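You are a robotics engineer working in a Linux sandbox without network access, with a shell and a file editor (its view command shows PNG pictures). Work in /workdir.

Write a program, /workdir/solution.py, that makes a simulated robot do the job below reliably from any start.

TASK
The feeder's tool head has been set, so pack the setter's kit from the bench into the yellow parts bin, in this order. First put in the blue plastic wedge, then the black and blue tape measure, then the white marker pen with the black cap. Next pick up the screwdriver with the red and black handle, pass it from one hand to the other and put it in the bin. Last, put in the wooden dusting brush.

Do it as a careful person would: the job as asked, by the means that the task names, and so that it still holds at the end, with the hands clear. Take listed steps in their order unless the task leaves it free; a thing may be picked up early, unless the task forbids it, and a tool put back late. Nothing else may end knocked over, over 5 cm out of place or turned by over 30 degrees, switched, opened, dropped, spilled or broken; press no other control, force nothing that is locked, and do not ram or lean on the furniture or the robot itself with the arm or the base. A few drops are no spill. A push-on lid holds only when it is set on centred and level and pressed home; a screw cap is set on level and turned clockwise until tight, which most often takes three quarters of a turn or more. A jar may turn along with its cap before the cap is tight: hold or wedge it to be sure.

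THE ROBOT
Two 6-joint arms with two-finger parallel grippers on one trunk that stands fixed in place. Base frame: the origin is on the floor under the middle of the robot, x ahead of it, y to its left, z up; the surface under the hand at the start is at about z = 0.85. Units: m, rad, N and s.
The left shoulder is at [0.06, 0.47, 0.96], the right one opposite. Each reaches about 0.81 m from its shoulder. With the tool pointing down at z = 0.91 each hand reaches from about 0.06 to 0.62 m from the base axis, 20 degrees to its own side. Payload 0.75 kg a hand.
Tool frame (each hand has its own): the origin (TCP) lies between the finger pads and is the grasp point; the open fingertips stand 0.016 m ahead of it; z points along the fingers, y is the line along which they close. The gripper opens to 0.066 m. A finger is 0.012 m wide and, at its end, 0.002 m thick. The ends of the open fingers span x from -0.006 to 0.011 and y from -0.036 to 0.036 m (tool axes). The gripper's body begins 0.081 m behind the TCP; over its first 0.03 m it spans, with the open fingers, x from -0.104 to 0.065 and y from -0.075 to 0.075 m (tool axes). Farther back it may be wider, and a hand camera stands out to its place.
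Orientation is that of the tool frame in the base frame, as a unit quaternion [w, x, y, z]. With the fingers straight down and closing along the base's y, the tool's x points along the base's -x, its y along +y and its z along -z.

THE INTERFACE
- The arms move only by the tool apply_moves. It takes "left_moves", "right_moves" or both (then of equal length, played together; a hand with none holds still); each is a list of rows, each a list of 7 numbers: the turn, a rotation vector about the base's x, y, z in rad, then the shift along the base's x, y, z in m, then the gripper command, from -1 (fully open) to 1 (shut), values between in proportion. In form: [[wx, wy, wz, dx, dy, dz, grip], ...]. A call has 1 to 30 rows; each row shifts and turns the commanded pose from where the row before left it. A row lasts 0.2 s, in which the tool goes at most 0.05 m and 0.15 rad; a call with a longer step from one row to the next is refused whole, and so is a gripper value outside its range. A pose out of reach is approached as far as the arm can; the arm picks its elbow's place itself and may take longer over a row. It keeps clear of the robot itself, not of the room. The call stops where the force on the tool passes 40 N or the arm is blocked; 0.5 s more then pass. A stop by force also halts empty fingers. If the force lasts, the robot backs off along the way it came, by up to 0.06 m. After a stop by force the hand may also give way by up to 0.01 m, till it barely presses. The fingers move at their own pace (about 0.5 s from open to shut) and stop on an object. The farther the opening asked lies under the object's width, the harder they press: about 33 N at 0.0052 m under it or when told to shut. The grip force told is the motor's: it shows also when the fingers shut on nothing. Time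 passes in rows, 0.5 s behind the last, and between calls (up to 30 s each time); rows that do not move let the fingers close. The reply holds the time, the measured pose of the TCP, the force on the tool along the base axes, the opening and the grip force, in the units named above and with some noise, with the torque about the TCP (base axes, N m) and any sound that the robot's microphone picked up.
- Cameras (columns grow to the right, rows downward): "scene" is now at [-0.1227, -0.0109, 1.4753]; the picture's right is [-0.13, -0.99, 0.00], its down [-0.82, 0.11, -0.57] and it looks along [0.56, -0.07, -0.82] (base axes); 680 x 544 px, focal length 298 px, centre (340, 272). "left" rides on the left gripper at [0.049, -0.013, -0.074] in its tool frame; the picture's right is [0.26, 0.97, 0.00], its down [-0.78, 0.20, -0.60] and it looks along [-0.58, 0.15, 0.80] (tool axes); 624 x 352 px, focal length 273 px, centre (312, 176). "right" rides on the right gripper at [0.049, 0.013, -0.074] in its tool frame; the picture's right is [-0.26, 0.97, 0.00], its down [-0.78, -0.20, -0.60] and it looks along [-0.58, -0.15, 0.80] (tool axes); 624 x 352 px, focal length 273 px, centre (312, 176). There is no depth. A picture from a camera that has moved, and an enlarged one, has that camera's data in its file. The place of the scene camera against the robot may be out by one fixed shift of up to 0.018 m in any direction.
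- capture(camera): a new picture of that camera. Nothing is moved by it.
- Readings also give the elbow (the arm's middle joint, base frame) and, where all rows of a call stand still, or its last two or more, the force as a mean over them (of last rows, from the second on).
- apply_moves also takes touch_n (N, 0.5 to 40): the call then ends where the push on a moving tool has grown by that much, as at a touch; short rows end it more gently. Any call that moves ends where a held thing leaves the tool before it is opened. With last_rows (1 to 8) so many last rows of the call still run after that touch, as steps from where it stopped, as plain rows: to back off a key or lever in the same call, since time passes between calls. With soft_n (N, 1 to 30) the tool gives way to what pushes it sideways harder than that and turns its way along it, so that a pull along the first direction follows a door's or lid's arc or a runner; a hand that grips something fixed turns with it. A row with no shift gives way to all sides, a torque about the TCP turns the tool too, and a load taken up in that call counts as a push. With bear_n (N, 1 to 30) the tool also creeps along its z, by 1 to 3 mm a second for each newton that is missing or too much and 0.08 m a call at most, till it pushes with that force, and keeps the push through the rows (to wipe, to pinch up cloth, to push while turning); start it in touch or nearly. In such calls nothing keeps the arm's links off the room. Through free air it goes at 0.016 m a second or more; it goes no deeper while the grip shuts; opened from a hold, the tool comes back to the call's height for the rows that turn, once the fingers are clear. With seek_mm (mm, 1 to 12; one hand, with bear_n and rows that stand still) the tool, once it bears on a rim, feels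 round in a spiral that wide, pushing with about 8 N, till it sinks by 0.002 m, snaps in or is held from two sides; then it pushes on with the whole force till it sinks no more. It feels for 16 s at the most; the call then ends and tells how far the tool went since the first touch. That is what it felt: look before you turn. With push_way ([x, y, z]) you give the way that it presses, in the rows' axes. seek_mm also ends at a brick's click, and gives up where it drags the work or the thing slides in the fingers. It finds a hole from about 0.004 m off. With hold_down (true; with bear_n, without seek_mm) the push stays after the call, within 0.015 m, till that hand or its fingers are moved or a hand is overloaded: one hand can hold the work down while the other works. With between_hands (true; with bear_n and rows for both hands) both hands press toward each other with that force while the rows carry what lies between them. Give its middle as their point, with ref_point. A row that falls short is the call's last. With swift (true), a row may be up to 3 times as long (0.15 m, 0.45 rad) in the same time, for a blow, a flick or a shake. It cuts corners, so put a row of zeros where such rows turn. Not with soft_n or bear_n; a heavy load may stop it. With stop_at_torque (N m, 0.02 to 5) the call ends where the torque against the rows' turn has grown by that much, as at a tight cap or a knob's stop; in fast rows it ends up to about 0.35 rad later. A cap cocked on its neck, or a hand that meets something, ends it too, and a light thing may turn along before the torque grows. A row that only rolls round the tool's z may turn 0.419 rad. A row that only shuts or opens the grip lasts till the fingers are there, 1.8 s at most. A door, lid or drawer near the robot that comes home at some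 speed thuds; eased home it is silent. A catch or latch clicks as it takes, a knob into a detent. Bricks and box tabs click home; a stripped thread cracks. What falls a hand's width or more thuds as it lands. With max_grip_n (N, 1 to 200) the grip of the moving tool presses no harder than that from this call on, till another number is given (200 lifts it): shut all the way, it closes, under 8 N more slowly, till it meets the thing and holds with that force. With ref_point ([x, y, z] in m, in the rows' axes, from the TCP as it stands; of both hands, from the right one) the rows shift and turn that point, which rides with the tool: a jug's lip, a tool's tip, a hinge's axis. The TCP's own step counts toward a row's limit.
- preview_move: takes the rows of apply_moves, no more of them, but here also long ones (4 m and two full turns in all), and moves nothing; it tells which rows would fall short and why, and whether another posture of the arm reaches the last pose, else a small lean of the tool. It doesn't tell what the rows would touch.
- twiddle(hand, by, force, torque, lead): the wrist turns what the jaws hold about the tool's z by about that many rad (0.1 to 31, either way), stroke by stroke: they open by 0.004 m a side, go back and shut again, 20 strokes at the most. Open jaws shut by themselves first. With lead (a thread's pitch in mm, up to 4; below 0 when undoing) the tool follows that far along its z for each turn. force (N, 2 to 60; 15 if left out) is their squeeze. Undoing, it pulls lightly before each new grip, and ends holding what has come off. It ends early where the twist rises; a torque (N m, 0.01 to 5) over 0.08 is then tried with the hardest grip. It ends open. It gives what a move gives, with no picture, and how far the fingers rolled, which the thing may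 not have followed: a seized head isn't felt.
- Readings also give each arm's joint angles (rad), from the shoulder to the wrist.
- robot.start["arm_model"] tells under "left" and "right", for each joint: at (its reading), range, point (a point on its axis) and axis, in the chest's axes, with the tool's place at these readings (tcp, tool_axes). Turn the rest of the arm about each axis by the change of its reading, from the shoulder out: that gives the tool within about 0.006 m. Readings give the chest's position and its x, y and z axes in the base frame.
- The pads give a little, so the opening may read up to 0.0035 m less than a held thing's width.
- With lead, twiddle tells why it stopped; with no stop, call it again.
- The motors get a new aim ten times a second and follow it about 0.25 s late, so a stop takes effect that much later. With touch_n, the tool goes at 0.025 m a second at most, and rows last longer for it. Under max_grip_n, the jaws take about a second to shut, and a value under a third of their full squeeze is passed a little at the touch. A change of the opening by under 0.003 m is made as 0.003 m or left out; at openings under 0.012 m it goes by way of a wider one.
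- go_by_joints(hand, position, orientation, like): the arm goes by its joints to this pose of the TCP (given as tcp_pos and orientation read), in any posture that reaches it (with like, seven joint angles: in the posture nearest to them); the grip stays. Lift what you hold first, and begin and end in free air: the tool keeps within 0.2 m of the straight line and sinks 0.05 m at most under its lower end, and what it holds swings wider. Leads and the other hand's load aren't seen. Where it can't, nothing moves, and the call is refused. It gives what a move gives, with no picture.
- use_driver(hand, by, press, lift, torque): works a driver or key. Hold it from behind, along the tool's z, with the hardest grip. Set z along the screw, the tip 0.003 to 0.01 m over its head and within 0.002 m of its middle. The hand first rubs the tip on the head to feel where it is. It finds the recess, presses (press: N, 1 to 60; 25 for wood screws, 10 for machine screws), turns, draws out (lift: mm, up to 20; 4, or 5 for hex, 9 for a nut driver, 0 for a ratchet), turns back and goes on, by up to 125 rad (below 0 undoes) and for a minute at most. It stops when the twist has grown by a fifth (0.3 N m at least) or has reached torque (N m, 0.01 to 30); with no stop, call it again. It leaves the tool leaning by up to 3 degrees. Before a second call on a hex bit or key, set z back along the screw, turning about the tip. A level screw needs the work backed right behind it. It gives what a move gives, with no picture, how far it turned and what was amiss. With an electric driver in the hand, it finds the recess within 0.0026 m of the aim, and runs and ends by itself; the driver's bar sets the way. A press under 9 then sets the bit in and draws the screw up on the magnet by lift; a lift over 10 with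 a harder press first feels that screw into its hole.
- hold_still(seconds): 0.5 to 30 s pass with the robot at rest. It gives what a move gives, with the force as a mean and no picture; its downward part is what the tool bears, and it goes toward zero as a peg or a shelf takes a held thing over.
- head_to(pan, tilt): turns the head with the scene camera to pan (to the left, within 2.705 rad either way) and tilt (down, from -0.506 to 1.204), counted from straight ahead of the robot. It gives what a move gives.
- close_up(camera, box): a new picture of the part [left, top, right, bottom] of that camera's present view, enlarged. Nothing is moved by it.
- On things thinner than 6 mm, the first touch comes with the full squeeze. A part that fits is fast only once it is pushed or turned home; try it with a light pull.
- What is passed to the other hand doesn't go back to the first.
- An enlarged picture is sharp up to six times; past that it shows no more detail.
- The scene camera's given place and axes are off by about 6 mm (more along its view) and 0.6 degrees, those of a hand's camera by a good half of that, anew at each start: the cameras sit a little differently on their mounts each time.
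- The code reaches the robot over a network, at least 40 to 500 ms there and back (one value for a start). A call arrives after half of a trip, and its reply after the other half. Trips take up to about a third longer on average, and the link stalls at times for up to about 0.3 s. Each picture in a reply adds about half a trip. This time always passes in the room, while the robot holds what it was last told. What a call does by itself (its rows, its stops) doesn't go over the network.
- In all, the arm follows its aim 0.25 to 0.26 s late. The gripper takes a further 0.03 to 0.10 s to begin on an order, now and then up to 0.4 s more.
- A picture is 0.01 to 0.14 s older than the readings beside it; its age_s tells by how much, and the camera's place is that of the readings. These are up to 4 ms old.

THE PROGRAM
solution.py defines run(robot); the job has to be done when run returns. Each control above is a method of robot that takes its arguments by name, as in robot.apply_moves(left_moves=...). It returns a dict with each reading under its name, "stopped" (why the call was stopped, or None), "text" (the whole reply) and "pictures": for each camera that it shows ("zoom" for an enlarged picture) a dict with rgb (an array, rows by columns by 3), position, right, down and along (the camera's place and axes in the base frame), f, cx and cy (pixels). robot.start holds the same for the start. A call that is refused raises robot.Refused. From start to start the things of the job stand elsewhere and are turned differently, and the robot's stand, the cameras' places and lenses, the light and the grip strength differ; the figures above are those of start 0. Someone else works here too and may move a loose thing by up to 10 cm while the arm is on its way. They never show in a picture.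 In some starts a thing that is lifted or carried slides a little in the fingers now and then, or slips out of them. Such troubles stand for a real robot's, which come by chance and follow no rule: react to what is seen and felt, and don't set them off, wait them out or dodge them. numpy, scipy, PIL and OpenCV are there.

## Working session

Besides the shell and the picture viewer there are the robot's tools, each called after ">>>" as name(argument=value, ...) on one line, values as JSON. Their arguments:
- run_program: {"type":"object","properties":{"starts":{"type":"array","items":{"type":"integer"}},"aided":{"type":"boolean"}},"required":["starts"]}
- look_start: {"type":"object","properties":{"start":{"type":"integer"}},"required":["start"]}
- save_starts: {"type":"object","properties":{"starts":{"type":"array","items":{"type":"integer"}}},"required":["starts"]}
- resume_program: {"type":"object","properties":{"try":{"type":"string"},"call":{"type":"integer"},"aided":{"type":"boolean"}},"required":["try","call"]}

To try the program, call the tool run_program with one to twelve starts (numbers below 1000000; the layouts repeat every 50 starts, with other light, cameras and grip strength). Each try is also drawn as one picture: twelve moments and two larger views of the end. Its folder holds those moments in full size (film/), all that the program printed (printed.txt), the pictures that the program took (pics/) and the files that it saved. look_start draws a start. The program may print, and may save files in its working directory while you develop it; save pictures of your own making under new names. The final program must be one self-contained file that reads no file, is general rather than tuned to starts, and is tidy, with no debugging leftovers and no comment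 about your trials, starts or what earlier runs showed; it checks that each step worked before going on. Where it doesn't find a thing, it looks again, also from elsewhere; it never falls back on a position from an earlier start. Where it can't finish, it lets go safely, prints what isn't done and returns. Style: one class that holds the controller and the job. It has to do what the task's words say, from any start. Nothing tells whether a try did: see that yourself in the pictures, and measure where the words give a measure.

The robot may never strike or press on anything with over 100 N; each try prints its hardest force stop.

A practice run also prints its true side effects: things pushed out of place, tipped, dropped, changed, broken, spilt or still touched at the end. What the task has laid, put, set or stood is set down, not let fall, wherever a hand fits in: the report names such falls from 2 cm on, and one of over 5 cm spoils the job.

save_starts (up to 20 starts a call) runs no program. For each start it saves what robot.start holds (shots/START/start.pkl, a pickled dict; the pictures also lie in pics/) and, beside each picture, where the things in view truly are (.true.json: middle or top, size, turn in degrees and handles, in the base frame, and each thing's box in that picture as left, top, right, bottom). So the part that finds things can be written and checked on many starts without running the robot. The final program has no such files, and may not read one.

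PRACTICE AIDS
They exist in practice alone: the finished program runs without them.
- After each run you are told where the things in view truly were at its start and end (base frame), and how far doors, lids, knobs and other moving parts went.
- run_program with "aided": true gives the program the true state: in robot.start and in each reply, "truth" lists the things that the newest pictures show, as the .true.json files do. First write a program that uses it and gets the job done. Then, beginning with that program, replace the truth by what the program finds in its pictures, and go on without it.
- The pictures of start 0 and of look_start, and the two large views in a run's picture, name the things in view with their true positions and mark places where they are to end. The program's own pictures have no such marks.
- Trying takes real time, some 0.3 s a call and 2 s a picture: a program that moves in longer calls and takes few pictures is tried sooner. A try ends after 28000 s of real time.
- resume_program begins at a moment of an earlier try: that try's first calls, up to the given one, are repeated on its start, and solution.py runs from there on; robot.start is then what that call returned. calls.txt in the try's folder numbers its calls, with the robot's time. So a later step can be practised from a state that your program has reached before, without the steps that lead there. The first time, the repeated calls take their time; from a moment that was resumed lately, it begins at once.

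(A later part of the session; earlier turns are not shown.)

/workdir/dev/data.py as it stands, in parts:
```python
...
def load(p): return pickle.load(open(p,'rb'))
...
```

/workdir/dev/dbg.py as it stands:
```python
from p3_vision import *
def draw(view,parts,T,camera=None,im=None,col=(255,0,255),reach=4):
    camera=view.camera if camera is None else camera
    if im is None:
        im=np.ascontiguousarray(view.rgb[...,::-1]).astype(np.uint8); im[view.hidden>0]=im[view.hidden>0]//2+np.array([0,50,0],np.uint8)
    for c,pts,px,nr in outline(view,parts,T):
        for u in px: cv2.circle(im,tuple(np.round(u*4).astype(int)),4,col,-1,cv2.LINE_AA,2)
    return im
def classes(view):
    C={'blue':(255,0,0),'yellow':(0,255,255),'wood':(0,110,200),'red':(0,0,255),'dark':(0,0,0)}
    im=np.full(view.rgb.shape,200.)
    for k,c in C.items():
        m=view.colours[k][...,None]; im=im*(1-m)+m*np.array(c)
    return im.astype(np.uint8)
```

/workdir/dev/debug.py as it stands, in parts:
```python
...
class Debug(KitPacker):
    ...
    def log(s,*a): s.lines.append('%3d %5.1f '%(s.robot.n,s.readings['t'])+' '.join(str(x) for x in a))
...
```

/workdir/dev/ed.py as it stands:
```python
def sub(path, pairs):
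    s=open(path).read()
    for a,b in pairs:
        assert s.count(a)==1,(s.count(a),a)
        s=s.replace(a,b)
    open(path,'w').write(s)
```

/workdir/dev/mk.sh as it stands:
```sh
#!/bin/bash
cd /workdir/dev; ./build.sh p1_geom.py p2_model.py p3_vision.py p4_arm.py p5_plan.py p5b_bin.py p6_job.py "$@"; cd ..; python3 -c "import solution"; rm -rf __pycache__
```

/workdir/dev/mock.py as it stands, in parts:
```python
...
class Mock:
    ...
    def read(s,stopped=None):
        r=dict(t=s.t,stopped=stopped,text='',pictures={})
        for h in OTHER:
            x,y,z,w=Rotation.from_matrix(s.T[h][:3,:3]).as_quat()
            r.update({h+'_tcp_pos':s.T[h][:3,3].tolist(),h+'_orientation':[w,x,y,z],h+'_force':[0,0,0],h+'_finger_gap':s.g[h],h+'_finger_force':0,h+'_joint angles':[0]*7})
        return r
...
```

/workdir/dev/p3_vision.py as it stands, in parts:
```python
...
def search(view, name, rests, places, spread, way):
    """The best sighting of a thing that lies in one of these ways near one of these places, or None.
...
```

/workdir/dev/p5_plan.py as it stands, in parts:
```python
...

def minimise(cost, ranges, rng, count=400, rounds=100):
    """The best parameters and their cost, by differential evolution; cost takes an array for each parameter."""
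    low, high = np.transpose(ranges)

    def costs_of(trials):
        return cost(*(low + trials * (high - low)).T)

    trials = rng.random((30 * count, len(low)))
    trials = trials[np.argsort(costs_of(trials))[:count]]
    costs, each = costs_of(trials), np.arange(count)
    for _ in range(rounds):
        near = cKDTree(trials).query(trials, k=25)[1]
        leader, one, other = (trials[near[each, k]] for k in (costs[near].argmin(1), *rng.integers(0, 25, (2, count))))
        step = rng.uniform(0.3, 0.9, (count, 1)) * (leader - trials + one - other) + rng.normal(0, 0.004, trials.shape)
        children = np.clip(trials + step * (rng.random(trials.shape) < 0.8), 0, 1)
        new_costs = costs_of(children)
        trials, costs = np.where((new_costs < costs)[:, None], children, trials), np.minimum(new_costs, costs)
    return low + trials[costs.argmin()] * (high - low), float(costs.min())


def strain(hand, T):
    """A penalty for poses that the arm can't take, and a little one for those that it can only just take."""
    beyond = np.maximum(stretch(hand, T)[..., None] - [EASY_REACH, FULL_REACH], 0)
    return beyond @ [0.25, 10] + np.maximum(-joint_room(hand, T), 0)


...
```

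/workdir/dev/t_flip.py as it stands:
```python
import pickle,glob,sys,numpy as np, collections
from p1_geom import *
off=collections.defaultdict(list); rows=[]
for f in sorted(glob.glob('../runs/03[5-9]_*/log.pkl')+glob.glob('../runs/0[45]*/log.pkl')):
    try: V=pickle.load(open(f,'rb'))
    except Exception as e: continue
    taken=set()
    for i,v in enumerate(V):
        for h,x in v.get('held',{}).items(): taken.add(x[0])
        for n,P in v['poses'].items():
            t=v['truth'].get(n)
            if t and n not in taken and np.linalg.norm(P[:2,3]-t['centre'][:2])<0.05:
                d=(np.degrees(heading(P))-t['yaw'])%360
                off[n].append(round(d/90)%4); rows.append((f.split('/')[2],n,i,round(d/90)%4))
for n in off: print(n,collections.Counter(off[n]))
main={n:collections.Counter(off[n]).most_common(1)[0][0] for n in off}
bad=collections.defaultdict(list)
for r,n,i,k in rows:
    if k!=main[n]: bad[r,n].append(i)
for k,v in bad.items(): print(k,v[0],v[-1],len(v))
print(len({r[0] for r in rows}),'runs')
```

```bash
cd /workdir/runs/051_start227; awk '$1>=386 && $1<=440' log.txt | cut -c1-170 | grep -v fuse
```

```text
386 619.2       stage z 922 [0 0 1] [ 0.1 -0.2  0.1] F [-11.8, 7.8, 2.3] lag -5 d 367
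386 619.2 ease left [0 0 1] [ 0.1 -0.2  0.1] F [-11.8, 7.8, 2.3]
388 622.1 grip left 0 -> 28.9 32.9
388 622.1 offer q0.56 [1 1 0] [0.4 1.  2.2]
391 626.4 reset right lag -27 moved [-1  0 -5] 
393 631.4 view 86 left
393 631.4 hold screwdriver q [0.53, 0.53] moved [2 0 0] [-0.3 -0.2 -0.7] gap 28.9 ERR [1 1 1] yaw 2 slope 4/49
393 631.4 PLAN place left c95 fall 52 [-12 -28] [125.   40.3 -45.2] z 972 tilt 50.0
393 631.4 PLAN hold left screwdriver c107 fall 52 at -68
395 638.3 view 87 left
395 638.3 hold screwdriver q [0.65, 0.68] moved [0 0 0] [0.1 3.4 0.2] gap 28.5 ERR [ 3  7 -1] yaw 0 slope -45/43
396 638.3 view 88 scene
396 638.3 PLAN place left c79 fall 46 [-13 -34] [125.7  36.3 -51.7] z 962 tilt 50.8
400 644.0       stage z 1125 [ -1   1 -11] [ 0.7  0.9 -0.1] F [0.5, -3.6, 3.4] lag -12 d 573
401 645.0       stage z 1110 [ 0  1 -4] [0.3 0.2 0.1] F [-11.1, 26.9, -5.2] lag -15 d 572
402 646.0       stage z 1095 [ 0  0 -3] [ 0.2  0.4 -0. ] F [-12.0, 27.2, -6.4] lag -14 d 572
403 647.0       stage z 1081 [ 0  1 -2] [-0.   0.3  0.2] F [-11.3, 25.8, -5.8] lag -14 d 573
404 648.0       stage z 1066 [ 0  1 -1] [-0.3  0.5  0.1] F [-11.7, 24.4, -4.7] lag -13 d 573
405 649.0       stage z 1051 [ 0  1 -3] [0.3 0.5 0. ] F [-12.1, 27.1, -5.4] lag -14 d 575
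406 649.9       stage z 1036 [ 0  1 -3] [0.2 0.2 0.3] F [-12.0, 25.4, -5.1] lag -14 d 576
407 650.9       stage z 1022 [-1  0 -2] [-0.1  0.4  0. ] F [-11.8, 24.4, -3.4] lag -13 d 578
408 651.8       stage z 1007 [-2 -1  7] [-0.1 -0.9 -0.6] F [-13.2, 26.9, -3.1] lag -4 d 580
409 652.9       stage z 992 [-3 -3 17] [-0.5 -2.  -1.3] F [-14.0, 23.5, 0.8] lag 6 d 583
409 652.9 ease left [-3 -3 46] [-4.3 -4.6 -2.3] F [-14.0, 23.5, 0.8]
411 655.0 reset left lag -41 moved [ 0  0 -7] 
412 655.0 view 89 left
412 655.0 hold screwdriver q [0.69, 0.71] moved [-2  0  1] [0.3 3.1 0.5] gap 28.5 ERR [ 5  8 -1] yaw 1 slope -42/45
413 655.0 view 90 scene
416 658.9 view 91 left
416 658.9 hold screwdriver q [0.75] moved [0 0 0] [0.  0.1 0. ] gap 28.5 ERR [ 5  9 -1] yaw -0 slope -39/36
416 658.9 PLAN place left c104 fall 55 [-33 -32] [112.8  42.7 -39. ] z 979 tilt 42.4
416 658.9 PLAN hold left screwdriver c114 fall 55 at -68
418 662.5 view 92 left
418 662.5 hold screwdriver q [0.73, 0.72] moved [0 0 0] [ 0.  -0.1  0. ] gap 28.5 ERR [ 4  7 -1] yaw 1 slope -46/43
419 662.5 view 93 scene
419 662.5 PLAN place left c104 fall 55 [-33 -32] [112.2  42.7 -38.9] z 979 tilt 42.5
421 666.0       stage z 1141 [ 0 -1 -6] [ 0.7  0.5 -0.1] F [-3.1, 3.5, 1.8] lag -6 d 572
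422 666.9       stage z 1126 [ 1 -1 -9] [ 1.   1.  -0.1] F [-5.5, 5.1, -0.3] lag -8 d 572
423 667.9       stage z 1112 [-1  0 -5] [ 0.5  0.7 -0. ] F [-8.6, 10.9, -3.1] lag -9 d 572
424 668.9       stage z 1097 [ 0 -1 -3] [ 0.6  0.2 -0.2] F [-15.6, 19.9, -7.4] lag -14 d 572
425 669.9       stage z 1082 [-1  0 -5] [ 0.7  0.5 -0.3] F [-6.0, 7.6, 0.0] lag -8 d 573
426 670.8       stage z 1067 [-1  0 -3] [0.6 0.3 0.1] F [-18.9, 24.6, -9.9] lag -14 d 574
427 671.7       stage z 1053 [ 1  0 -3] [0.2 0.1 0.1] F [-17.4, 21.4, -7.3] lag -13 d 576
428 672.7       stage z 1038 [ 0  0 -3] [ 0.4 -0.1 -0.2] F [-19.6, 26.7, -9.3] lag -13 d 578
429 673.6       stage z 1023 [ 0  0 -3] [0.3 0.2 0.1] F [-20.9, 26.5, -8.7] lag -13 d 580
430 674.8       stage z 1009 [ 1  0 -3] [ 0.5  0.  -0.1] F [-20.8, 27.5, -8.3] lag -14 d 583
431 675.7       stage z 994 [1 0 2] [-0.1 -0.4  0.1] F [-20.4, 27.3, -5.8] lag -8 d 586
432 676.9       stage z 989 [ 0 -2  6] [-0.3 -0.7 -0.4] F [-9.1, 10.7, 2.1] lag -4 d 587
433 677.8       stage z 984 [-1 -2  6] [-0.4 -1.2 -0.9] F [4.1, -6.7, 7.8] lag 7 d 588
433 677.8 ease left [-1 -2 11] [-1.1 -1.6 -0.7] F [4.1, -6.7, 7.8]
435 678.8 view 94 left
435 678.8 hold screwdriver q [0.75] moved [1 0 0] [ 0.2 -4.8  0.4] gap 28.7 ERR [3 7 1] yaw 4 slope -45/58
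436 678.8 view 95 scene
436 678.8 RELEASE screwdriver lowest 0 middle 58 balance 83
437 681.0 grip left 0 -> 29.3 5.1
438 682.5 grip left 38 -> 38.4 0.1
```

```bash
cd /workdir/dev; python3 sv.py 051_start227 89,90,94,95 2 640 n
```

```text
(no output)
```

View /workdir/tmp/a.png

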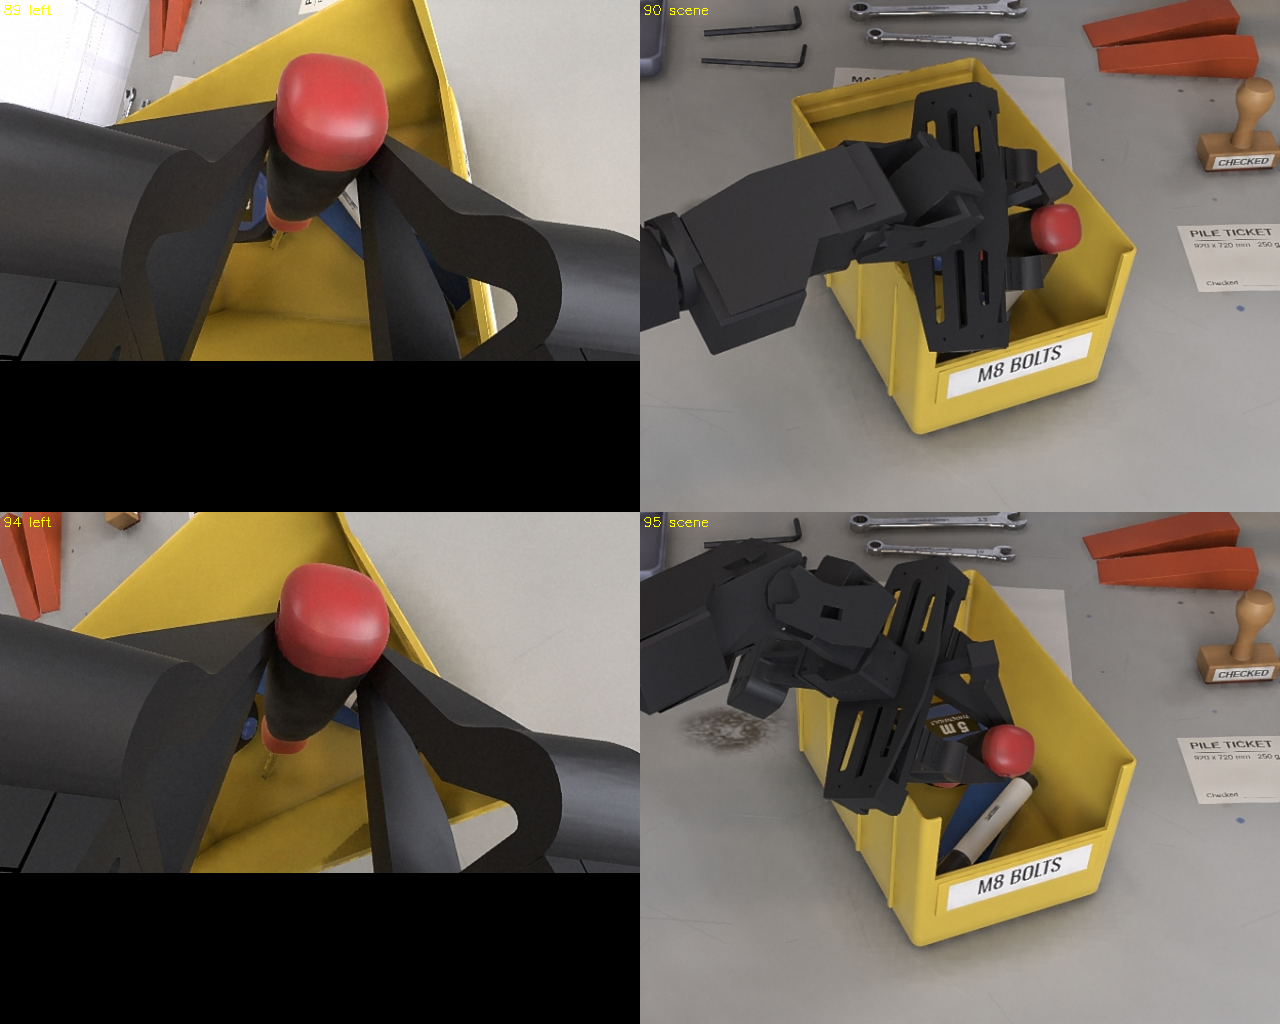

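>>> run_program(starts=[318,319,321,322,323,325,326,328,329,330,331,333], aided=true)

```text
start 318: the program ran to its end; ended at 648 s after 376 calls; force stops 0; side effects: none; picture: runs/052_start318/film.png
truly, at the start (base frame, m): pile wedge middle [0.447, 0.345, 0.861], turned -173.0 degrees; parts bin middle [0.51, -0.132, 0.912], turned -142.0 degrees; tape measure middle [0.301, -0.348, 0.883], turned -81.0 degrees; marker pen middle [0.401, 0.201, 0.859], turned -78.0 degrees; cross screwdriver middle [0.451, -0.428, 0.865], turned 97.0 degrees; dusting brush middle [0.554, 0.185, 0.873], turned 122.0 degrees
truly, at the end (base frame, m): pile wedge middle [0.494, -0.118, 0.865], turned 131.0 degrees; parts bin middle [0.504, -0.124, 0.912], turned -141.0 degrees; tape measure middle [0.583, -0.177, 0.887], turned 34.0 degrees; marker pen middle [0.55, -0.083, 0.862], turned 130.0 degrees; cross screwdriver middle [0.513, -0.132, 0.88], turned -86.0 degrees; dusting brush middle [0.456, -0.134, 0.885], turned 130.0 degrees
packed 5 pick 7 lost 0 setdown 2 stop: 0 cpu 83

start 319: the program ran to its end; ended at 541 s after 343 calls; force stops 0; side effects: none; picture: runs/052_start319/film.png
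truly, at the start (base frame, m): pile wedge middle [0.446, 0.286, 0.861], turned -10.0 degrees; parts bin middle [0.488, 0.084, 0.912], turned 100.0 degrees; tape measure middle [0.402, -0.282, 0.883], turned 47.0 degrees; marker pen middle [0.356, 0.401, 0.859], turned -84.0 degrees; cross screwdriver middle [0.493, -0.213, 0.865], turned -98.0 degrees; dusting brush middle [0.527, 0.386, 0.873], turned -171.0 degrees; pile ticket middle [0.58, -0.4, 0.85], its own corners [[0.545, -0.335, 0.85], [0.539, -0.461, 0.85], [0.615, -0.465, 0.85], [0.621, -0.339, 0.851]], 100% lying open; ticket pad middle [0.6, -0.57, 0.855], turned -86.0 degrees
truly, at the end (base frame, m): pile wedge middle [0.454, 0.09, 0.865], turned -168.0 degrees; parts bin middle [0.488, 0.083, 0.912], turned 100.0 degrees; tape measure middle [0.565, 0.067, 0.887], turned 144.0 degrees; marker pen middle [0.523, 0.083, 0.864], turned 56.0 degrees; cross screwdriver middle [0.491, 0.087, 0.873], turned 50.0 degrees; dusting brush middle [0.456, 0.095, 0.891], turned 36.0 degrees
packed 5 pick 6 lost 0 setdown 1 stop: 0 cpu 71

start 321: the program ran to its end; ended at 524 s after 318 calls; force stops 0; side effects: none; picture: runs/052_start321/film.png
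truly, at the start (base frame, m): pile wedge middle [0.53, 0.325, 0.861], turned 146.0 degrees; parts bin middle [0.427, 0.036, 0.912], turned -171.0 degrees; tape measure middle [0.323, -0.274, 0.883], turned 33.0 degrees; marker pen middle [0.382, 0.353, 0.859], turned 81.0 degrees; cross screwdriver middle [0.564, -0.181, 0.865], turned 173.0 degrees; dusting brush middle [0.612, 0.183, 0.873], turned 9.0 degrees; pile ticket middle [0.58, -0.45, 0.85], its own corners [[0.545, -0.385, 0.85], [0.539, -0.511, 0.85], [0.615, -0.515, 0.85], [0.621, -0.389, 0.851]], 100% lying open; pile ticket middle [0.58, -0.3, 0.85], its own corners [[0.54, -0.238, 0.85], [0.544, -0.365, 0.85], [0.62, -0.362, 0.851], [0.616, -0.235, 0.85]], 100% lying open
truly, at the end (base frame, m): pile wedge middle [0.435, 0.071, 0.865], turned 99.0 degrees; parts bin middle [0.428, 0.036, 0.912], turned -171.0 degrees; tape measure middle [0.462, -0.032, 0.887], turned -81.0 degrees; marker pen middle [0.44, 0.009, 0.867], turned -141.0 degrees; cross screwdriver middle [0.434, 0.037, 0.881], turned -92.0 degrees; dusting brush middle [0.392, 0.065, 0.877], turned -79.0 degrees
packed 5 pick 5 lost 0 setdown 0 stop: 0 cpu 72

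start 322: the program ran to its end; ended at 601 s after 330 calls; force stops 0; side effects: pile wedge was let fall 2 cm into its place; picture: runs/052_start322/film.png
truly, at the start (base frame, m): pile wedge middle [0.551, 0.147, 0.861], turned -149.0 degrees; parts bin middle [0.38, 0.027, 0.912], turned 7.0 degrees; tape measure middle [0.375, -0.325, 0.883], turned -93.0 degrees; marker pen middle [0.49, 0.309, 0.859], turned -74.0 degrees; cross screwdriver middle [0.555, -0.336, 0.865], turned 97.0 degrees; dusting brush middle [0.6, 0.29, 0.873], turned -78.0 degrees
truly, at the end (base frame, m): pile wedge middle [0.367, 0.048, 0.865], turned -83.0 degrees; parts bin middle [0.382, 0.025, 0.912], turned 8.0 degrees; tape measure middle [0.416, -0.049, 0.887], turned -10.0 degrees; marker pen middle [0.384, 0.093, 0.87], turned -29.0 degrees; cross screwdriver middle [0.35, 0.027, 0.88], turned -105.0 degrees; dusting brush middle [0.389, 0.036, 0.899], turned 69.0 degrees
packed 5 pick 6 lost 0 setdown 0 stop: 0 cpu 77

start 323: the program ran to its end; ended at 543 s after 347 calls; force stops 0; side effects: none; picture: runs/052_start323/film.png
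truly, at the start (base frame, m): pile wedge middle [0.522, 0.34, 0.861], turned -106.0 degrees; parts bin middle [0.527, 0.068, 0.912], turned -88.0 degrees; tape measure middle [0.475, -0.081, 0.883], turned 83.0 degrees; marker pen middle [0.407, 0.372, 0.859], turned 128.0 degrees; cross screwdriver middle [0.55, -0.25, 0.865], turned -90.0 degrees; dusting brush middle [0.62, 0.363, 0.873], turned 69.0 degrees
truly, at the end (base frame, m): pile wedge middle [0.491, 0.077, 0.865], turned -179.0 degrees; parts bin middle [0.527, 0.068, 0.912], turned -88.0 degrees; tape measure middle [0.581, 0.041, 0.872], turned -90.0 degrees; marker pen middle [0.541, 0.062, 0.868], turned -124.0 degrees; cross screwdriver middle [0.525, 0.079, 0.879], turned 5.0 degrees; dusting brush middle [0.494, 0.041, 0.896], turned -157.0 degrees
packed 5 pick 6 lost 0 setdown 1 stop: 0 cpu 67

start 325: the program ran to its end; ended at 470 s after 315 calls; force stops 0; side effects: none; picture: runs/052_start325/film.png
truly, at the start (base frame, m): pile wedge middle [0.413, 0.182, 0.861], turned 34.0 degrees; parts bin middle [0.494, -0.048, 0.912], turned 177.0 degrees; tape measure middle [0.279, -0.194, 0.883], turned -119.0 degrees; marker pen middle [0.398, 0.374, 0.859], turned 40.0 degrees; cross screwdriver middle [0.436, -0.308, 0.865], turned -93.0 degrees; dusting brush middle [0.544, 0.303, 0.873], turned 80.0 degrees; sponge middle [0.63, 0.3, 0.866]
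truly, at the end (base frame, m): pile wedge middle [0.493, -0.039, 0.865], turned 41.0 degrees; parts bin middle [0.492, -0.039, 0.912], turned 178.0 degrees; tape measure middle [0.513, -0.104, 0.887], turned 89.0 degrees; marker pen middle [0.479, 0.013, 0.862], turned -141.0 degrees; cross screwdriver middle [0.487, -0.041, 0.879], turned -128.0 degrees; dusting brush middle [0.477, -0.001, 0.894], turned 71.0 degrees; pile ticket middle [0.53, -0.45, 0.85], its own corners [[0.495, -0.385, 0.85], [0.489, -0.512, 0.85], [0.565, -0.516, 0.85], [0.571, -0.389, 0.851]], 100% lying open; wiping cloth middle [0.567, 0.548, 0.851], its own corners [[0.461, 0.668, 0.851], [0.464, 0.431, 0.851], [0.665, 0.431, 0.851], [0.662, 0.668, 0.851]], 100% lying open
packed 5 pick 5 lost 0 setdown 0 stop: 0 cpu 67

start 326: the program ran to its end; ended at 527 s after 323 calls; force stops 0; side effects: none; picture: runs/052_start326/film.png
truly, at the start (base frame, m): pile wedge middle [0.415, 0.367, 0.861], turned -134.0 degrees; parts bin middle [0.355, 0.067, 0.912], turned 30.0 degrees; tape measure middle [0.399, -0.31, 0.883], turned 7.0 degrees; marker pen middle [0.313, 0.24, 0.859], turned 7.0 degrees; cross screwdriver middle [0.486, -0.364, 0.865], turned 92.0 degrees; dusting brush middle [0.607, 0.16, 0.873], turned 101.0 degrees; pile ticket middle [0.58, -0.45, 0.85], its own corners [[0.545, -0.385, 0.85], [0.539, -0.511, 0.85], [0.615, -0.515, 0.85], [0.621, -0.389, 0.851]], 100% lying open
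truly, at the end (base frame, m): pile wedge middle [0.35, 0.095, 0.865], turned -60.0 degrees; parts bin middle [0.355, 0.067, 0.912], turned 30.0 degrees; tape measure middle [0.411, 0.019, 0.887], turned -150.0 degrees; marker pen middle [0.308, 0.069, 0.863], turned 129.0 degrees; cross screwdriver middle [0.332, 0.051, 0.873], turned -84.0 degrees; dusting brush middle [0.353, 0.023, 0.9], turned 109.0 degrees
packed 5 pick 6 lost 0 setdown 0 stop: 0 cpu 67

start 328: the program ran to its end; ended at 505 s after 307 calls; force stops 0; side effects: none; picture: runs/052_start328/film.png
truly, at the start (base frame, m): pile wedge middle [0.502, 0.44, 0.861], turned -4.0 degrees; parts bin middle [0.399, 0.082, 0.912], turned -88.0 degrees; tape measure middle [0.365, -0.319, 0.883], turned 92.0 degrees; marker pen middle [0.406, 0.245, 0.859], turned 80.0 degrees; cross screwdriver middle [0.493, -0.192, 0.865], turned 99.0 degrees; dusting brush middle [0.676, 0.241, 0.873], turned -11.0 degrees; pile ticket middle [0.58, -0.4, 0.85], its own corners [[0.545, -0.335, 0.85], [0.539, -0.461, 0.85], [0.615, -0.465, 0.85], [0.621, -0.339, 0.851]], 100% lying open; ticket pad middle [0.6, -0.57, 0.855], turned -86.0 degrees
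truly, at the end (base frame, m): pile wedge middle [0.359, 0.069, 0.865], turned 5.0 degrees; parts bin middle [0.399, 0.082, 0.912], turned -88.0 degrees; tape measure middle [0.459, 0.11, 0.87], turned 94.0 degrees; marker pen middle [0.322, 0.073, 0.869], turned -62.0 degrees; cross screwdriver middle [0.393, 0.053, 0.883], turned -25.0 degrees; dusting brush middle [0.38, 0.099, 0.895], turned 150.0 degrees
packed 5 pick 5 lost 0 setdown 0 stop: 0 cpu 63

start 329: the program ran to its end; ended at 505 s after 320 calls; force stops 0; side effects: none; picture: runs/052_start329/film.png
truly, at the start (base frame, m): pile wedge middle [0.438, 0.274, 0.861], turned 9.0 degrees; parts bin middle [0.402, 0.083, 0.912], turned 48.0 degrees; tape measure middle [0.335, -0.228, 0.883], turned 170.0 degrees; marker pen middle [0.435, 0.44, 0.859], turned 101.0 degrees; cross screwdriver middle [0.465, -0.281, 0.865], turned 85.0 degrees; dusting brush middle [0.553, 0.381, 0.873], turned 11.0 degrees; pile ticket middle [0.58, -0.4, 0.85], its own corners [[0.545, -0.335, 0.85], [0.539, -0.461, 0.85], [0.615, -0.465, 0.85], [0.621, -0.339, 0.851]], 100% lying open; ticket pad middle [0.6, -0.57, 0.855], turned -86.0 degrees
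truly, at the end (base frame, m): pile wedge middle [0.434, 0.064, 0.865], turned 137.0 degrees; parts bin middle [0.404, 0.08, 0.912], turned 47.0 degrees; tape measure middle [0.37, 0.128, 0.887], turned -137.0 degrees; marker pen middle [0.455, 0.026, 0.869], turned -160.0 degrees; cross screwdriver middle [0.394, 0.06, 0.875], turned 159.0 degrees; dusting brush middle [0.401, 0.085, 0.898], turned 16.0 degrees
packed 5 pick 6 lost 0 setdown 0 stop: 0 cpu 68

start 330: the program ran to its end; ended at 736 s after 375 calls; force stops 0; side effects: none; picture: runs/052_start330/film.png
truly, at the start (base frame, m): pile wedge middle [0.423, 0.275, 0.861], turned 7.0 degrees; parts bin middle [0.458, 0.086, 0.912], turned -155.0 degrees; tape measure middle [0.46, -0.1, 0.883], turned -16.0 degrees; marker pen middle [0.362, 0.399, 0.859], turned 78.0 degrees; cross screwdriver middle [0.498, -0.304, 0.865], turned 59.0 degrees; dusting brush middle [0.718, 0.446, 0.873], turned 9.0 degrees
truly, at the end (base frame, m): pile wedge middle [0.447, 0.114, 0.865], turned 115.0 degrees; parts bin middle [0.462, 0.092, 0.912], turned -153.0 degrees; tape measure middle [0.483, 0.045, 0.889], turned -154.0 degrees; marker pen middle [0.464, 0.081, 0.871], turned -173.0 degrees; cross screwdriver middle [0.486, 0.101, 0.881], turned -43.0 degrees; dusting brush middle [0.422, 0.109, 0.899], turned 140.0 degrees
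truly, parts that move: spray bottle trigger turns from 0 (shut) to 20 (open) degrees: -0 at the start, -0 to -0 on the way, -0 at the end
packed 5 pick 9 lost 1 setdown 1 stop: 1 cpu 100

start 331: the program ran to its end; ended at 619 s after 392 calls; force stops 0; side effects: none; picture: runs/052_start331/film.png
truly, at the start (base frame, m): pile wedge middle [0.471, 0.193, 0.861], turned -179.0 degrees; parts bin middle [0.527, -0.006, 0.912], turned -66.0 degrees; tape measure middle [0.319, -0.18, 0.883], turned -63.0 degrees; marker pen middle [0.326, 0.31, 0.859], turned 95.0 degrees; cross screwdriver middle [0.511, -0.241, 0.865], turned -85.0 degrees; dusting brush middle [0.55, 0.321, 0.873], turned 36.0 degrees; pile ticket middle [0.58, -0.45, 0.85], its own corners [[0.545, -0.385, 0.85], [0.539, -0.511, 0.85], [0.615, -0.515, 0.85], [0.621, -0.389, 0.851]], 100% lying open
truly, at the end (base frame, m): pile wedge middle [0.552, -0.011, 0.865], turned -161.0 degrees; parts bin middle [0.527, -0.006, 0.912], turned -66.0 degrees; tape measure middle [0.453, -0.009, 0.887], turned 63.0 degrees; marker pen middle [0.486, 0.001, 0.878], turned -117.0 degrees; cross screwdriver middle [0.532, -0.009, 0.883], turned 56.0 degrees; dusting brush middle [0.559, 0.03, 0.897], turned 173.0 degrees
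packed 5 pick 7 lost 0 setdown 2 stop: 0 cpu 85

start 333: the program ran to its end; ended at 478 s after 314 calls; force stops 0; side effects: none; picture: runs/052_start333/film.png
truly, at the start (base frame, m): pile wedge middle [0.431, 0.29, 0.861], turned 1.0 degrees; parts bin middle [0.337, 0.02, 0.912], turned -37.0 degrees; tape measure middle [0.468, -0.196, 0.883], turned -43.0 degrees; marker pen middle [0.331, 0.406, 0.859], turned 60.0 degrees; cross screwdriver middle [0.391, -0.422, 0.865], turned -116.0 degrees; dusting brush middle [0.542, 0.288, 0.873], turned -88.0 degrees; pile ticket middle [0.53, -0.45, 0.85], its own corners [[0.495, -0.385, 0.85], [0.489, -0.511, 0.85], [0.565, -0.515, 0.85], [0.571, -0.389, 0.851]], 100% lying open; ticket pad middle [0.55, -0.62, 0.855], turned -86.0 degrees; pile ticket middle [0.53, -0.3, 0.85], its own corners [[0.49, -0.238, 0.85], [0.494, -0.365, 0.85], [0.57, -0.362, 0.851], [0.566, -0.235, 0.85]], 100% lying open
truly, at the end (base frame, m): pile wedge middle [0.325, -0.011, 0.865], turned 52.0 degrees; parts bin middle [0.338, 0.021, 0.912], turned -37.0 degrees; tape measure middle [0.419, 0.079, 0.887], turned 142.0 degrees; marker pen middle [0.281, -0.053, 0.867], turned 152.0 degrees; cross screwdriver middle [0.31, 0.031, 0.872], turned 67.0 degrees; dusting brush middle [0.33, 0.007, 0.894], turned 79.0 degrees; pile ticket middle [0.53, -0.45, 0.85], its own corners [[0.495, -0.385, 0.85], [0.489, -0.511, 0.85], [0.565, -0.515, 0.85], [0.571, -0.389, 0.851]], 100% lying open; wiping cloth middle [0.567, 0.548, 0.851], its own corners [[0.461, 0.668, 0.851], [0.464, 0.431, 0.851], [0.665, 0.431, 0.851], [0.662, 0.668, 0.851]], 100% lying open
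packed 5 pick 5 lost 0 setdown 0 stop: 0 cpu 68
```

```bash
cd /workdir/dev; cat > t_nudge.py <<'EOF'
import pickle,glob,sys,numpy as np,re
for f in sorted(sum((glob.glob('../runs/%s_*/log.pkl'%r) for r in sys.argv[1:]),[])):
    V=pickle.load(open(f,'rb')); L=open(f[:-3]+'txt').read().splitlines(); last=None
    for i,v in enumerate(V):
        t=v['truth'].get('bin')
        if not t: continue
        if last is not None:
            d=np.linalg.norm(np.subtract(t['centre'],last[0]))
            if d>0.0042:
                ev=[re.sub(r'\s+',' ',l[10:60]) for l in L if last[1]<=int(l.split()[0])<=v['n'] and re.search('RELEASE|^.{10}ease|grip|stop',l)]
                print(f.split('/')[2],'view',i,'calls',last[1],v['n'],'%.0f mm'%(d*1000),{h:x[0] for h,x in v['held'].items()},ev[:4])
        last=(t['centre'],v['n'])
EOF
python3 t_nudge.py 049 050 051 052 | cut -c1-260; python3 t_flip.py | grep "^('05[12]" | grep -v brush
```

```text
049_start202 view 45 calls 187 203 7 mm {'left': 'marker'} ['ease left [0 0 0] [-0.1 -0.2 -0.2] F [-19.5, 20.6,']
049_start217 view 68 calls 306 324 7 mm {'left': 'brush'} ['ease left [2 2 3] [-0.1 -0.4 0.2] F [-8.0, 7.7, 3']
050_start227 view 74 calls 337 346 6 mm {} ['RELEASE screwdriver lowest -4 middle 52 balance 76', 'grip left 0 -> 28.7 6.0', 'grip left 38 -> 38.0 0.1']
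050_start227 view 91 calls 414 429 15 mm {'right': 'brush'} ['ease right [2 0 6] [ 0.6 -0.3 -0.7] F [-21.2, -15.']
052_start318 view 51 calls 234 243 6 mm {} ['RELEASE marker lowest -4 middle 28 balance 28', 'grip left 0 -> 16.4 4.4', 'grip left 26 -> 24.8 0.0']
052_start318 view 66 calls 311 320 5 mm {} ['RELEASE screwdriver lowest -5 middle 18 balance 31', 'grip left 0 -> 29.2 4.0', 'grip left 39 -> 38.0 0.0']
052_start325 view 54 calls 251 259 5 mm {} ['RELEASE screwdriver lowest -14 middle 7 balance 19', 'grip left 0 -> 30.0 4.1', 'grip left 40 -> 39.7 0.1']
052_start330 view 29 calls 118 121 9 mm {'right': 'tape'} []
```

```bash
cd /workdir/runs/052_start330; awk '$1>=88 && $1<=150' log.txt | cut -c1-150 | grep -v "fuse [^b]" | head -70; cd /workdir/dev; python3 sv.py 052_start330 26,27,28,29 2 560 n
```

```text
 88 199.2       stage z 913 [ 0  0 -4] [-0.4  0.3 -0.3] F [-6.7, -4.0, 2.7] lag -4 d 580
 89 200.4       stage z 908 [-1  0 -4] [-0.3  0.2  0.1] F [24.4, 18.0, 0.4] lag -29 d 579
 90 201.6       stage z 903 [-1  0 -3] [-0.2  0.1 -0.2] F [19.9, 15.8, 1.6] lag -20 d 578
 90 201.6 ease right [-1  0 -3] [-0.2  0.1 -0.2] F [19.9, 15.8, 1.6]
 93 205.9 grip right 0 -> 32.8 32.8
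 94 205.9    stop: stopped in row 2 (right hand): the held thing left the tool; the commanded pose is now the
 95 209.2 reset right lag 0 moved [ 0 -1 -3] 
 95 209.2 LOST right
 96 211.5 SURVEY tape
 98 216.1 view 23 scene
 98 216.1   fuse bin q0.95 sh1.00  err [2 2] 0.7
 98 216.1   fuse brush q0.86 sh1.00  err [-1  4] 0.2
 98 216.1   discover tape False
 99 216.1 view 24 scene
 99 216.1   discover tape True
 99 216.1 PICK tape edge 0.306
 99 216.1 PLAN grasp right tape (0.008, 0.028, 0.45) c528 False at 3 roll -25.8 d 512
 99 216.1 PLAN grasp left tape (0.008, 0.028, 0.45) c1226 False at -3 roll -4.9 d 589
 99 216.1 PLAN grasp right tape (0.004, 0.014, 0.7) c79 True at -2 roll 17.2 d 570
 99 216.1 PLAN grasp left tape (0.004, 0.014, 0.7) c1088 False at -3 roll -7.0 d 593
102 240.7 view 25 scene
102 240.7   fuse bin q0.79 sh1.00  err [2 2] 0.7
103 240.7 view 26 right
103 240.7   discover tape True
105 244.2 view 27 right
106 246.8 grip right 51 -> 51.0 0.1
108 249.1       stage z 945 [ 0 -1 -2] [-0.3  0.1  0. ] F [10.5, 7.7, 5.2] lag -11 d 571
109 250.2       stage z 931 [-1 -1 -4] [-0.3  0.4 -0.2] F [-5.3, -3.4, 1.9] lag -4 d 568
110 251.3       stage z 917 [ 0 -1 -2] [-0.4  0.3  0.1] F [4.5, 1.3, 5.5] lag -3 d 564
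111 252.5       stage z 912 [ 0 -1 -4] [-0.3  0.4 -0.4] F [25.2, 17.1, 0.2] lag -29 d 563
112 253.7       stage z 908 [1 0 0] [ 0.2 -0.5  0. ] F [3.4, 1.8, 1.1] lag -13 d 562
113 254.8       stage z 903 [ 0 -1 -4] [-0.3  0.1 -0.2] F [-2.1, -2.6, 2.3] lag -4 d 561
113 254.8 ease right [ 0 -1 -4] [-0.3  0.1 -0.2] F [-2.1, -2.6, 2.3]
116 259.4 grip right 0 -> 33.4 33.0
118 260.8 view 28 right
118 260.8 hold tape q [0.5, 0.5] moved [0 0 0] [0. 0. 0.] gap 33.4 ERR [ 1  2 -3] yaw -2 slope 1/9
118 260.8 PLAN place right c58 fall 28 [ 6 44] [-2.   5.7 -4. ] z 923 tilt 26.7
121 272.3 view 29 right
121 272.3 hold tape q [0.62, 0.6] moved [0 0 1] [ 0.2 -0.7 -0.3] gap 32.5 ERR [ 3  2 -4] yaw -1 slope -24/32
122 272.3 view 30 scene
122 272.3   fuse bin q0.77 sh0.93 REJECT err [-2 -7] -2.3
122 272.3   fuse bin q0.77 sh0.93  err [2 1] 0.0
122 272.3   fuse bin q0.96 sh0.33  err [2 1] -0.3
122 272.3 PLAN place right c60 fall 31 [ 3 47] [-0.3  8.1 -1.6] z 926 tilt 30.3
126 279.4       stage z 1059 [ 0 -1 -7] [-0.7  0.7 -0.1] F [-9.6, -16.4, -6.5] lag -14 d 574
127 280.5       stage z 1044 [ 0 -1 -4] [-0.2  0.4 -0.2] F [-10.9, -15.3, -5.4] lag -14 d 574
128 281.7       stage z 1029 [ 0 -1 -4] [-0.5  0.4 -0.2] F [-11.0, -16.5, -5.9] lag -14 d 575
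129 282.8       stage z 1015 [ 0 -1 -7] [-0.7  0.6 -0.3] F [-17.0, -25.7, -9.8] lag -16 d 576
130 283.9       stage z 1000 [ 0 -1 -7] [-0.6  0.5 -0.2] F [-14.2, -21.9, -7.2] lag -16 d 577
131 285.1       stage z 985 [-1 -1 -6] [-0.5  0.5  0. ] F [-13.6, -19.6, -5.9] lag -15 d 579
132 286.2       stage z 970 [-1 -2 -7] [-0.6  0.6 -0.1] F [-18.3, -26.0, -8.5] lag -17 d 581
133 287.3       stage z 955 [-1 -1 -7] [-0.6  0.5  0. ] F [-18.8, -26.9, -7.3] lag -16 d 583
134 288.4       stage z 941 [-1 -2 -7] [-0.6  0.4  0.1] F [-19.3, -28.2, -6.5] lag -16 d 586
135 289.6       stage z 936 [-1 -1 -6] [-0.6  0.6  0. ] F [-16.5, -25.0, -5.1] lag -16 d 587
136 290.9       stage z 931 [-1 -2 -7] [-0.5  0.4 -0.2] F [-19.9, -28.1, -7.7] lag -16 d 588
137 292.1       stage z 926 [-1 -1 -3] [-0.2  0.2 -0.1] F [-18.4, -27.6, -3.8] lag -12 d 589
137 292.1 ease right [-1 -1 -3] [-0.2  0.2 -0.1] F [-18.4, -27.6, -3.8]
138 292.1 view 31 right
138 292.1 hold tape q [0.5, 0.63] moved [-1  0  1] [ 0.2  1.7 -0.3] gap 32.5 ERR [ 3  0 -4] yaw -1 slope -12/14
139 292.1 view 32 scene
139 292.1   fuse bin q0.73 sh0.64  err [1 2] -0.3
139 292.1 RELEASE tape lowest 6 middle 27 balance 27
140 295.2 grip right 0 -> 32.0 1.9
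141 296.9 grip right 42 -> 43.0 0.0
146 303.8 reset right lag -35 moved [ 0  0 -4] 
149 314.8 view 33 right
149 314.8   fuse bin q0.89 sh0.80  err [0 2] 0.4
```

View /workdir/tmp/a.png

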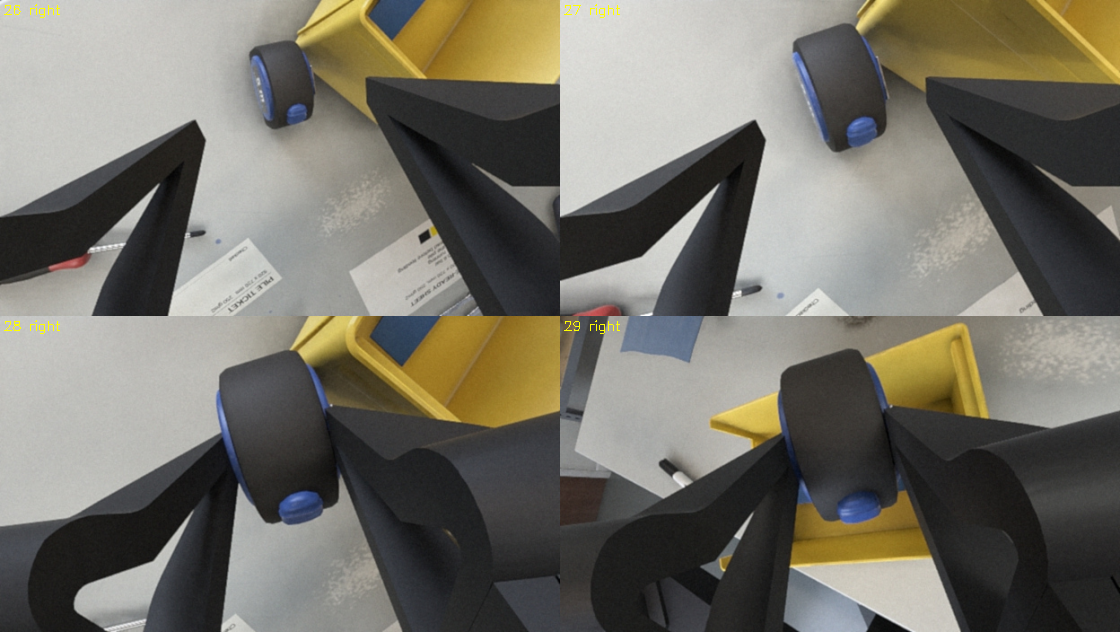

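```bash
cd /workdir/dev; ./mk.sh; cd ..; cp solution.py dev/solution_final1.py; wc solution.py; awk 'length>120' solution.py | wc -l; grep -n -i -E "debug|truth|pickle|open\(|start[0-9]|trial|earlier run|print\(" solution.py; python3 -m pyflakes solution.py 2>&1 | head; sed -n 1,125p solution.py
```

```text
 1739 11085 93359 solution.py
0
628:    def costs_of(trials):
629:        return cost(*(low + trials * (high - low)).T)
631:    trials = rng.random((30 * count, len(low)))
632:    trials = trials[np.argsort(costs_of(trials))[:count]]
633:    costs, each = costs_of(trials), np.arange(count)
635:        near = cKDTree(trials).query(trials, k=25)[1]
636:        leader, one, other = (trials[near[each, k]] for k in (costs[near].argmin(1), *rng.integers(0, 25, (2, count))))
637:        step = rng.uniform(0.3, 0.9, (count, 1)) * (leader - trials + one - other) + rng.normal(0, 0.004, trials.shape)
638:        children = np.clip(trials + step * (rng.random(trials.shape) < 0.8), 0, 1)
640:        trials, costs = np.where((new_costs < costs)[:, None], children, trials), np.minimum(new_costs, costs)
641:    return low + trials[costs.argmin()] * (high - low), float(costs.min())
1714:                        print(f"The {KIT[name]} slipped out of the fingers into the bin{early}.")
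1730:            print(f"Stopped: {trouble}. Not packed:", ", ".join(KIT[name] for name in KIT if name not in self.packed))
python3.13: No module named pyflakes
import itertools
from types import SimpleNamespace as Record

import cv2
import numpy as np
from scipy.spatial import ConvexHull, cKDTree
from scipy.spatial.transform import Rotation

# ---------------------------------------------------------------- geometry
# Poses are 4 x 4 matrices in the base frame; most helpers also take stacks of them.

BENCH = 0.85
UP = np.array([0.0, 0.0, 1.0])


def pose(shift=(0, 0, 0), turn=(0, 0, 0)):
    """The pose with this origin and this rotation vector."""
    shift, turn = np.broadcast_arrays(np.asarray(shift, float), np.asarray(turn, float))
    T = np.zeros(shift.shape[:-1] + (4, 4))
    T[..., :3, :3] = Rotation.from_rotvec(turn.reshape(-1, 3).copy()).as_matrix().reshape(shift.shape + (3,))
    T[..., :3, 3] = shift
    T[..., 3, 3] = 1
    return T


def about(axis, angle):
    """A turn about the x (0), y (1) or z (2) axis."""
    T = np.zeros(np.shape(angle) + (4, 4))
    i, j = (axis + 1) % 3, (axis + 2) % 3
    T[..., axis, axis] = T[..., 3, 3] = 1
    T[..., i, i] = T[..., j, j] = np.cos(angle)
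    T[..., j, i], T[..., i, j] = np.sin(angle), -np.sin(angle)
    return T


def inverse(T):
    return np.linalg.inv(T)


def apply(T, points):
    return np.asarray(points, float) @ np.swapaxes(T[..., :3, :3], -1, -2) + T[..., None, :3, 3]


def shifted(T, shift):
    """T moved along the base axes."""
    return pose(shift) @ T


def turn_between(A, B):
    """The rotation vector, in base axes, that turns A into B."""
    return Rotation.from_matrix(B[..., :3, :3] @ np.swapaxes(A[..., :3, :3], -1, -2)).as_rotvec()


def distance(A, B):
    return np.linalg.norm((A - B)[..., :3, 3], axis=-1)


def angle_between(A, B):
    return np.linalg.norm(turn_between(A, B), axis=-1)


def heading(T):
    return np.arctan2(T[1, 0], T[0, 0])


def unit(v):
    return v / np.maximum(np.linalg.norm(v, axis=-1, keepdims=True), 1e-12)


def block(xs, ys, zs):
    return np.array(list(itertools.product(xs, ys, zs)), float)


def lathe(*profile):
    """Points of a body of revolution about x, from (x, radius) pairs."""
    a = np.linspace(0, 2 * np.pi, 20, endpoint=False)
    return np.array([(x, r * np.cos(t), r * np.sin(t)) for x, r in profile for t in a])


def rounded(xs, ys, zs, r):
    """Points of a block whose edges are rounded by r."""
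    core = block(*[(lo + r, hi - r) for lo, hi in (xs, ys, zs)])
    ball = unit(np.array([d for d in itertools.product((-1, 0, 1), repeat=3) if any(d)], float))
    middle = core.mean(0)
    return np.array([c + r * d for c in core for d in ball if np.all(d * (c - middle) >= 0)])


def pivot(T, turn):
    """T turned about its own origin by a rotation vector in base axes."""
    turned = pose(turn=turn) @ T
    turned[..., :3, 3] = T[..., :3, 3]
    return turned


def corners(parts):
    return np.vstack([points for _, points in parts])


def spread_out(pool, count):
    """The indices of so many points of the pool that lie well apart, the outermost first."""
    chosen, room = [], np.linalg.norm(pool - pool.mean(0), axis=1)
    for _ in range(count):
        chosen.append(room.argmax())
        room = np.minimum(room, np.linalg.norm(pool - pool[chosen[-1]], axis=1))
    return chosen


def cloud(parts, count):
    """So many points, spread evenly over the corners and edges of a shape."""
    share = np.linspace(0, 1, 25)[:, None, None, None]
    faces = np.vstack([points[ConvexHull(points).simplices] for _, points in parts])
    pool = np.unique(np.round(faces + share * (np.roll(faces, 1, 1) - faces), 4).reshape(-1, 3), axis=0)
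    return pool[spread_out(pool, count)]


# ---------------------------------------------------------------- shapes
# A shape is a list of convex parts, each (colour, corner points), about the middle of the thing.

def prism(profile, half_width):
    """An outline in x and z, drawn out along y."""
    return np.array([(x, y, z) for x, z in profile for y in (-half_width, half_width)])


def disc(radius, start=0.0, end=2 * np.pi):
    return [(radius * np.cos(a), radius * np.sin(a)) for a in np.linspace(start, end, 17)]
```

```bash
cd /workdir/dev; cat build.sh; head -12 p1_geom.py; cat > /tmp/e.py <<'EOF'
from ed import sub
s=open('p5_plan.py').read()
a=s.index('def minimise'); b=s.index('def strain(')
s=s[:a]+s[a:b].replace('trials','pool')+s[b:]
open('p5_plan.py','w').write(s)
EOF
PYTHONPATH=. python3 /tmp/e.py; sed -n '/^def minimise/,/^def strain(/p' p5_plan.py
```

```text
#!/bin/bash
# usage: build.sh file...   (dev import headers up to the #---8<--- mark are dropped)
for f in "$@"; do if grep -q '^#---8<---' $f; then sed '1,/^#---8<---/d' $f; else cat $f; fi; done > /workdir/solution.py
import itertools
from types import SimpleNamespace as Record

import cv2
import numpy as np
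from scipy.spatial import ConvexHull, cKDTree
from scipy.spatial.transform import Rotation

# ---------------------------------------------------------------- geometry
# Poses are 4 x 4 matrices in the base frame; most helpers also take stacks of them.

BENCH = 0.85
def minimise(cost, ranges, rng, count=400, rounds=100):
    """The best parameters and their cost, by differential evolution; cost takes an array for each parameter."""
    low, high = np.transpose(ranges)

    def costs_of(pool):
        return cost(*(low + pool * (high - low)).T)

    pool = rng.random((30 * count, len(low)))
    pool = pool[np.argsort(costs_of(pool))[:count]]
    costs, each = costs_of(pool), np.arange(count)
    for _ in range(rounds):
        near = cKDTree(pool).query(pool, k=25)[1]
        leader, one, other = (pool[near[each, k]] for k in (costs[near].argmin(1), *rng.integers(0, 25, (2, count))))
        step = rng.uniform(0.3, 0.9, (count, 1)) * (leader - pool + one - other) + rng.normal(0, 0.004, pool.shape)
        children = np.clip(pool + step * (rng.random(pool.shape) < 0.8), 0, 1)
        new_costs = costs_of(children)
        pool, costs = np.where((new_costs < costs)[:, None], children, pool), np.minimum(new_costs, costs)
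    return low + pool[costs.argmin()] * (high - low), float(costs.min())


def strain(hand, T):
```

```bash
cd /workdir/dev; python3 - <<'EOF'
s=open('p1_geom.py').read()
doc='''"""Packs the setter's kit into the yellow parts bin: wedge, tape measure, marker pen, screwdriver, dusting brush.

Things are found by laying their shapes on the cameras' pictures, and each sighting also corrects the arms' readings.
A grasp is chosen together with a way into the bin, so that the thing can be let go close over its resting place.
The screwdriver goes from one hand to the other first. Every hold and every placing is checked by a look.
"""
'''
if not s.startswith('"""'): open('p1_geom.py','w').write(doc+s)
EOF
./mk.sh; cd ..; cp solution.py dev/solution_final1.py; awk 'length>120' solution.py | wc -l; grep -c -i -E "debug|truth|pickle|trial" solution.py; head -9 solution.py
```

```text
0
0
"""Packs the setter's kit into the yellow parts bin: wedge, tape measure, marker pen, screwdriver, dusting brush.

Things are found by laying their shapes on the cameras' pictures, and each sighting also corrects the arms' readings.
A grasp is chosen together with a way into the bin, so that the thing can be let go close over its resting place.
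The screwdriver goes from one hand to the other first. Every hold and every placing is checked by a look.
"""
import itertools
from types import SimpleNamespace as Record
```

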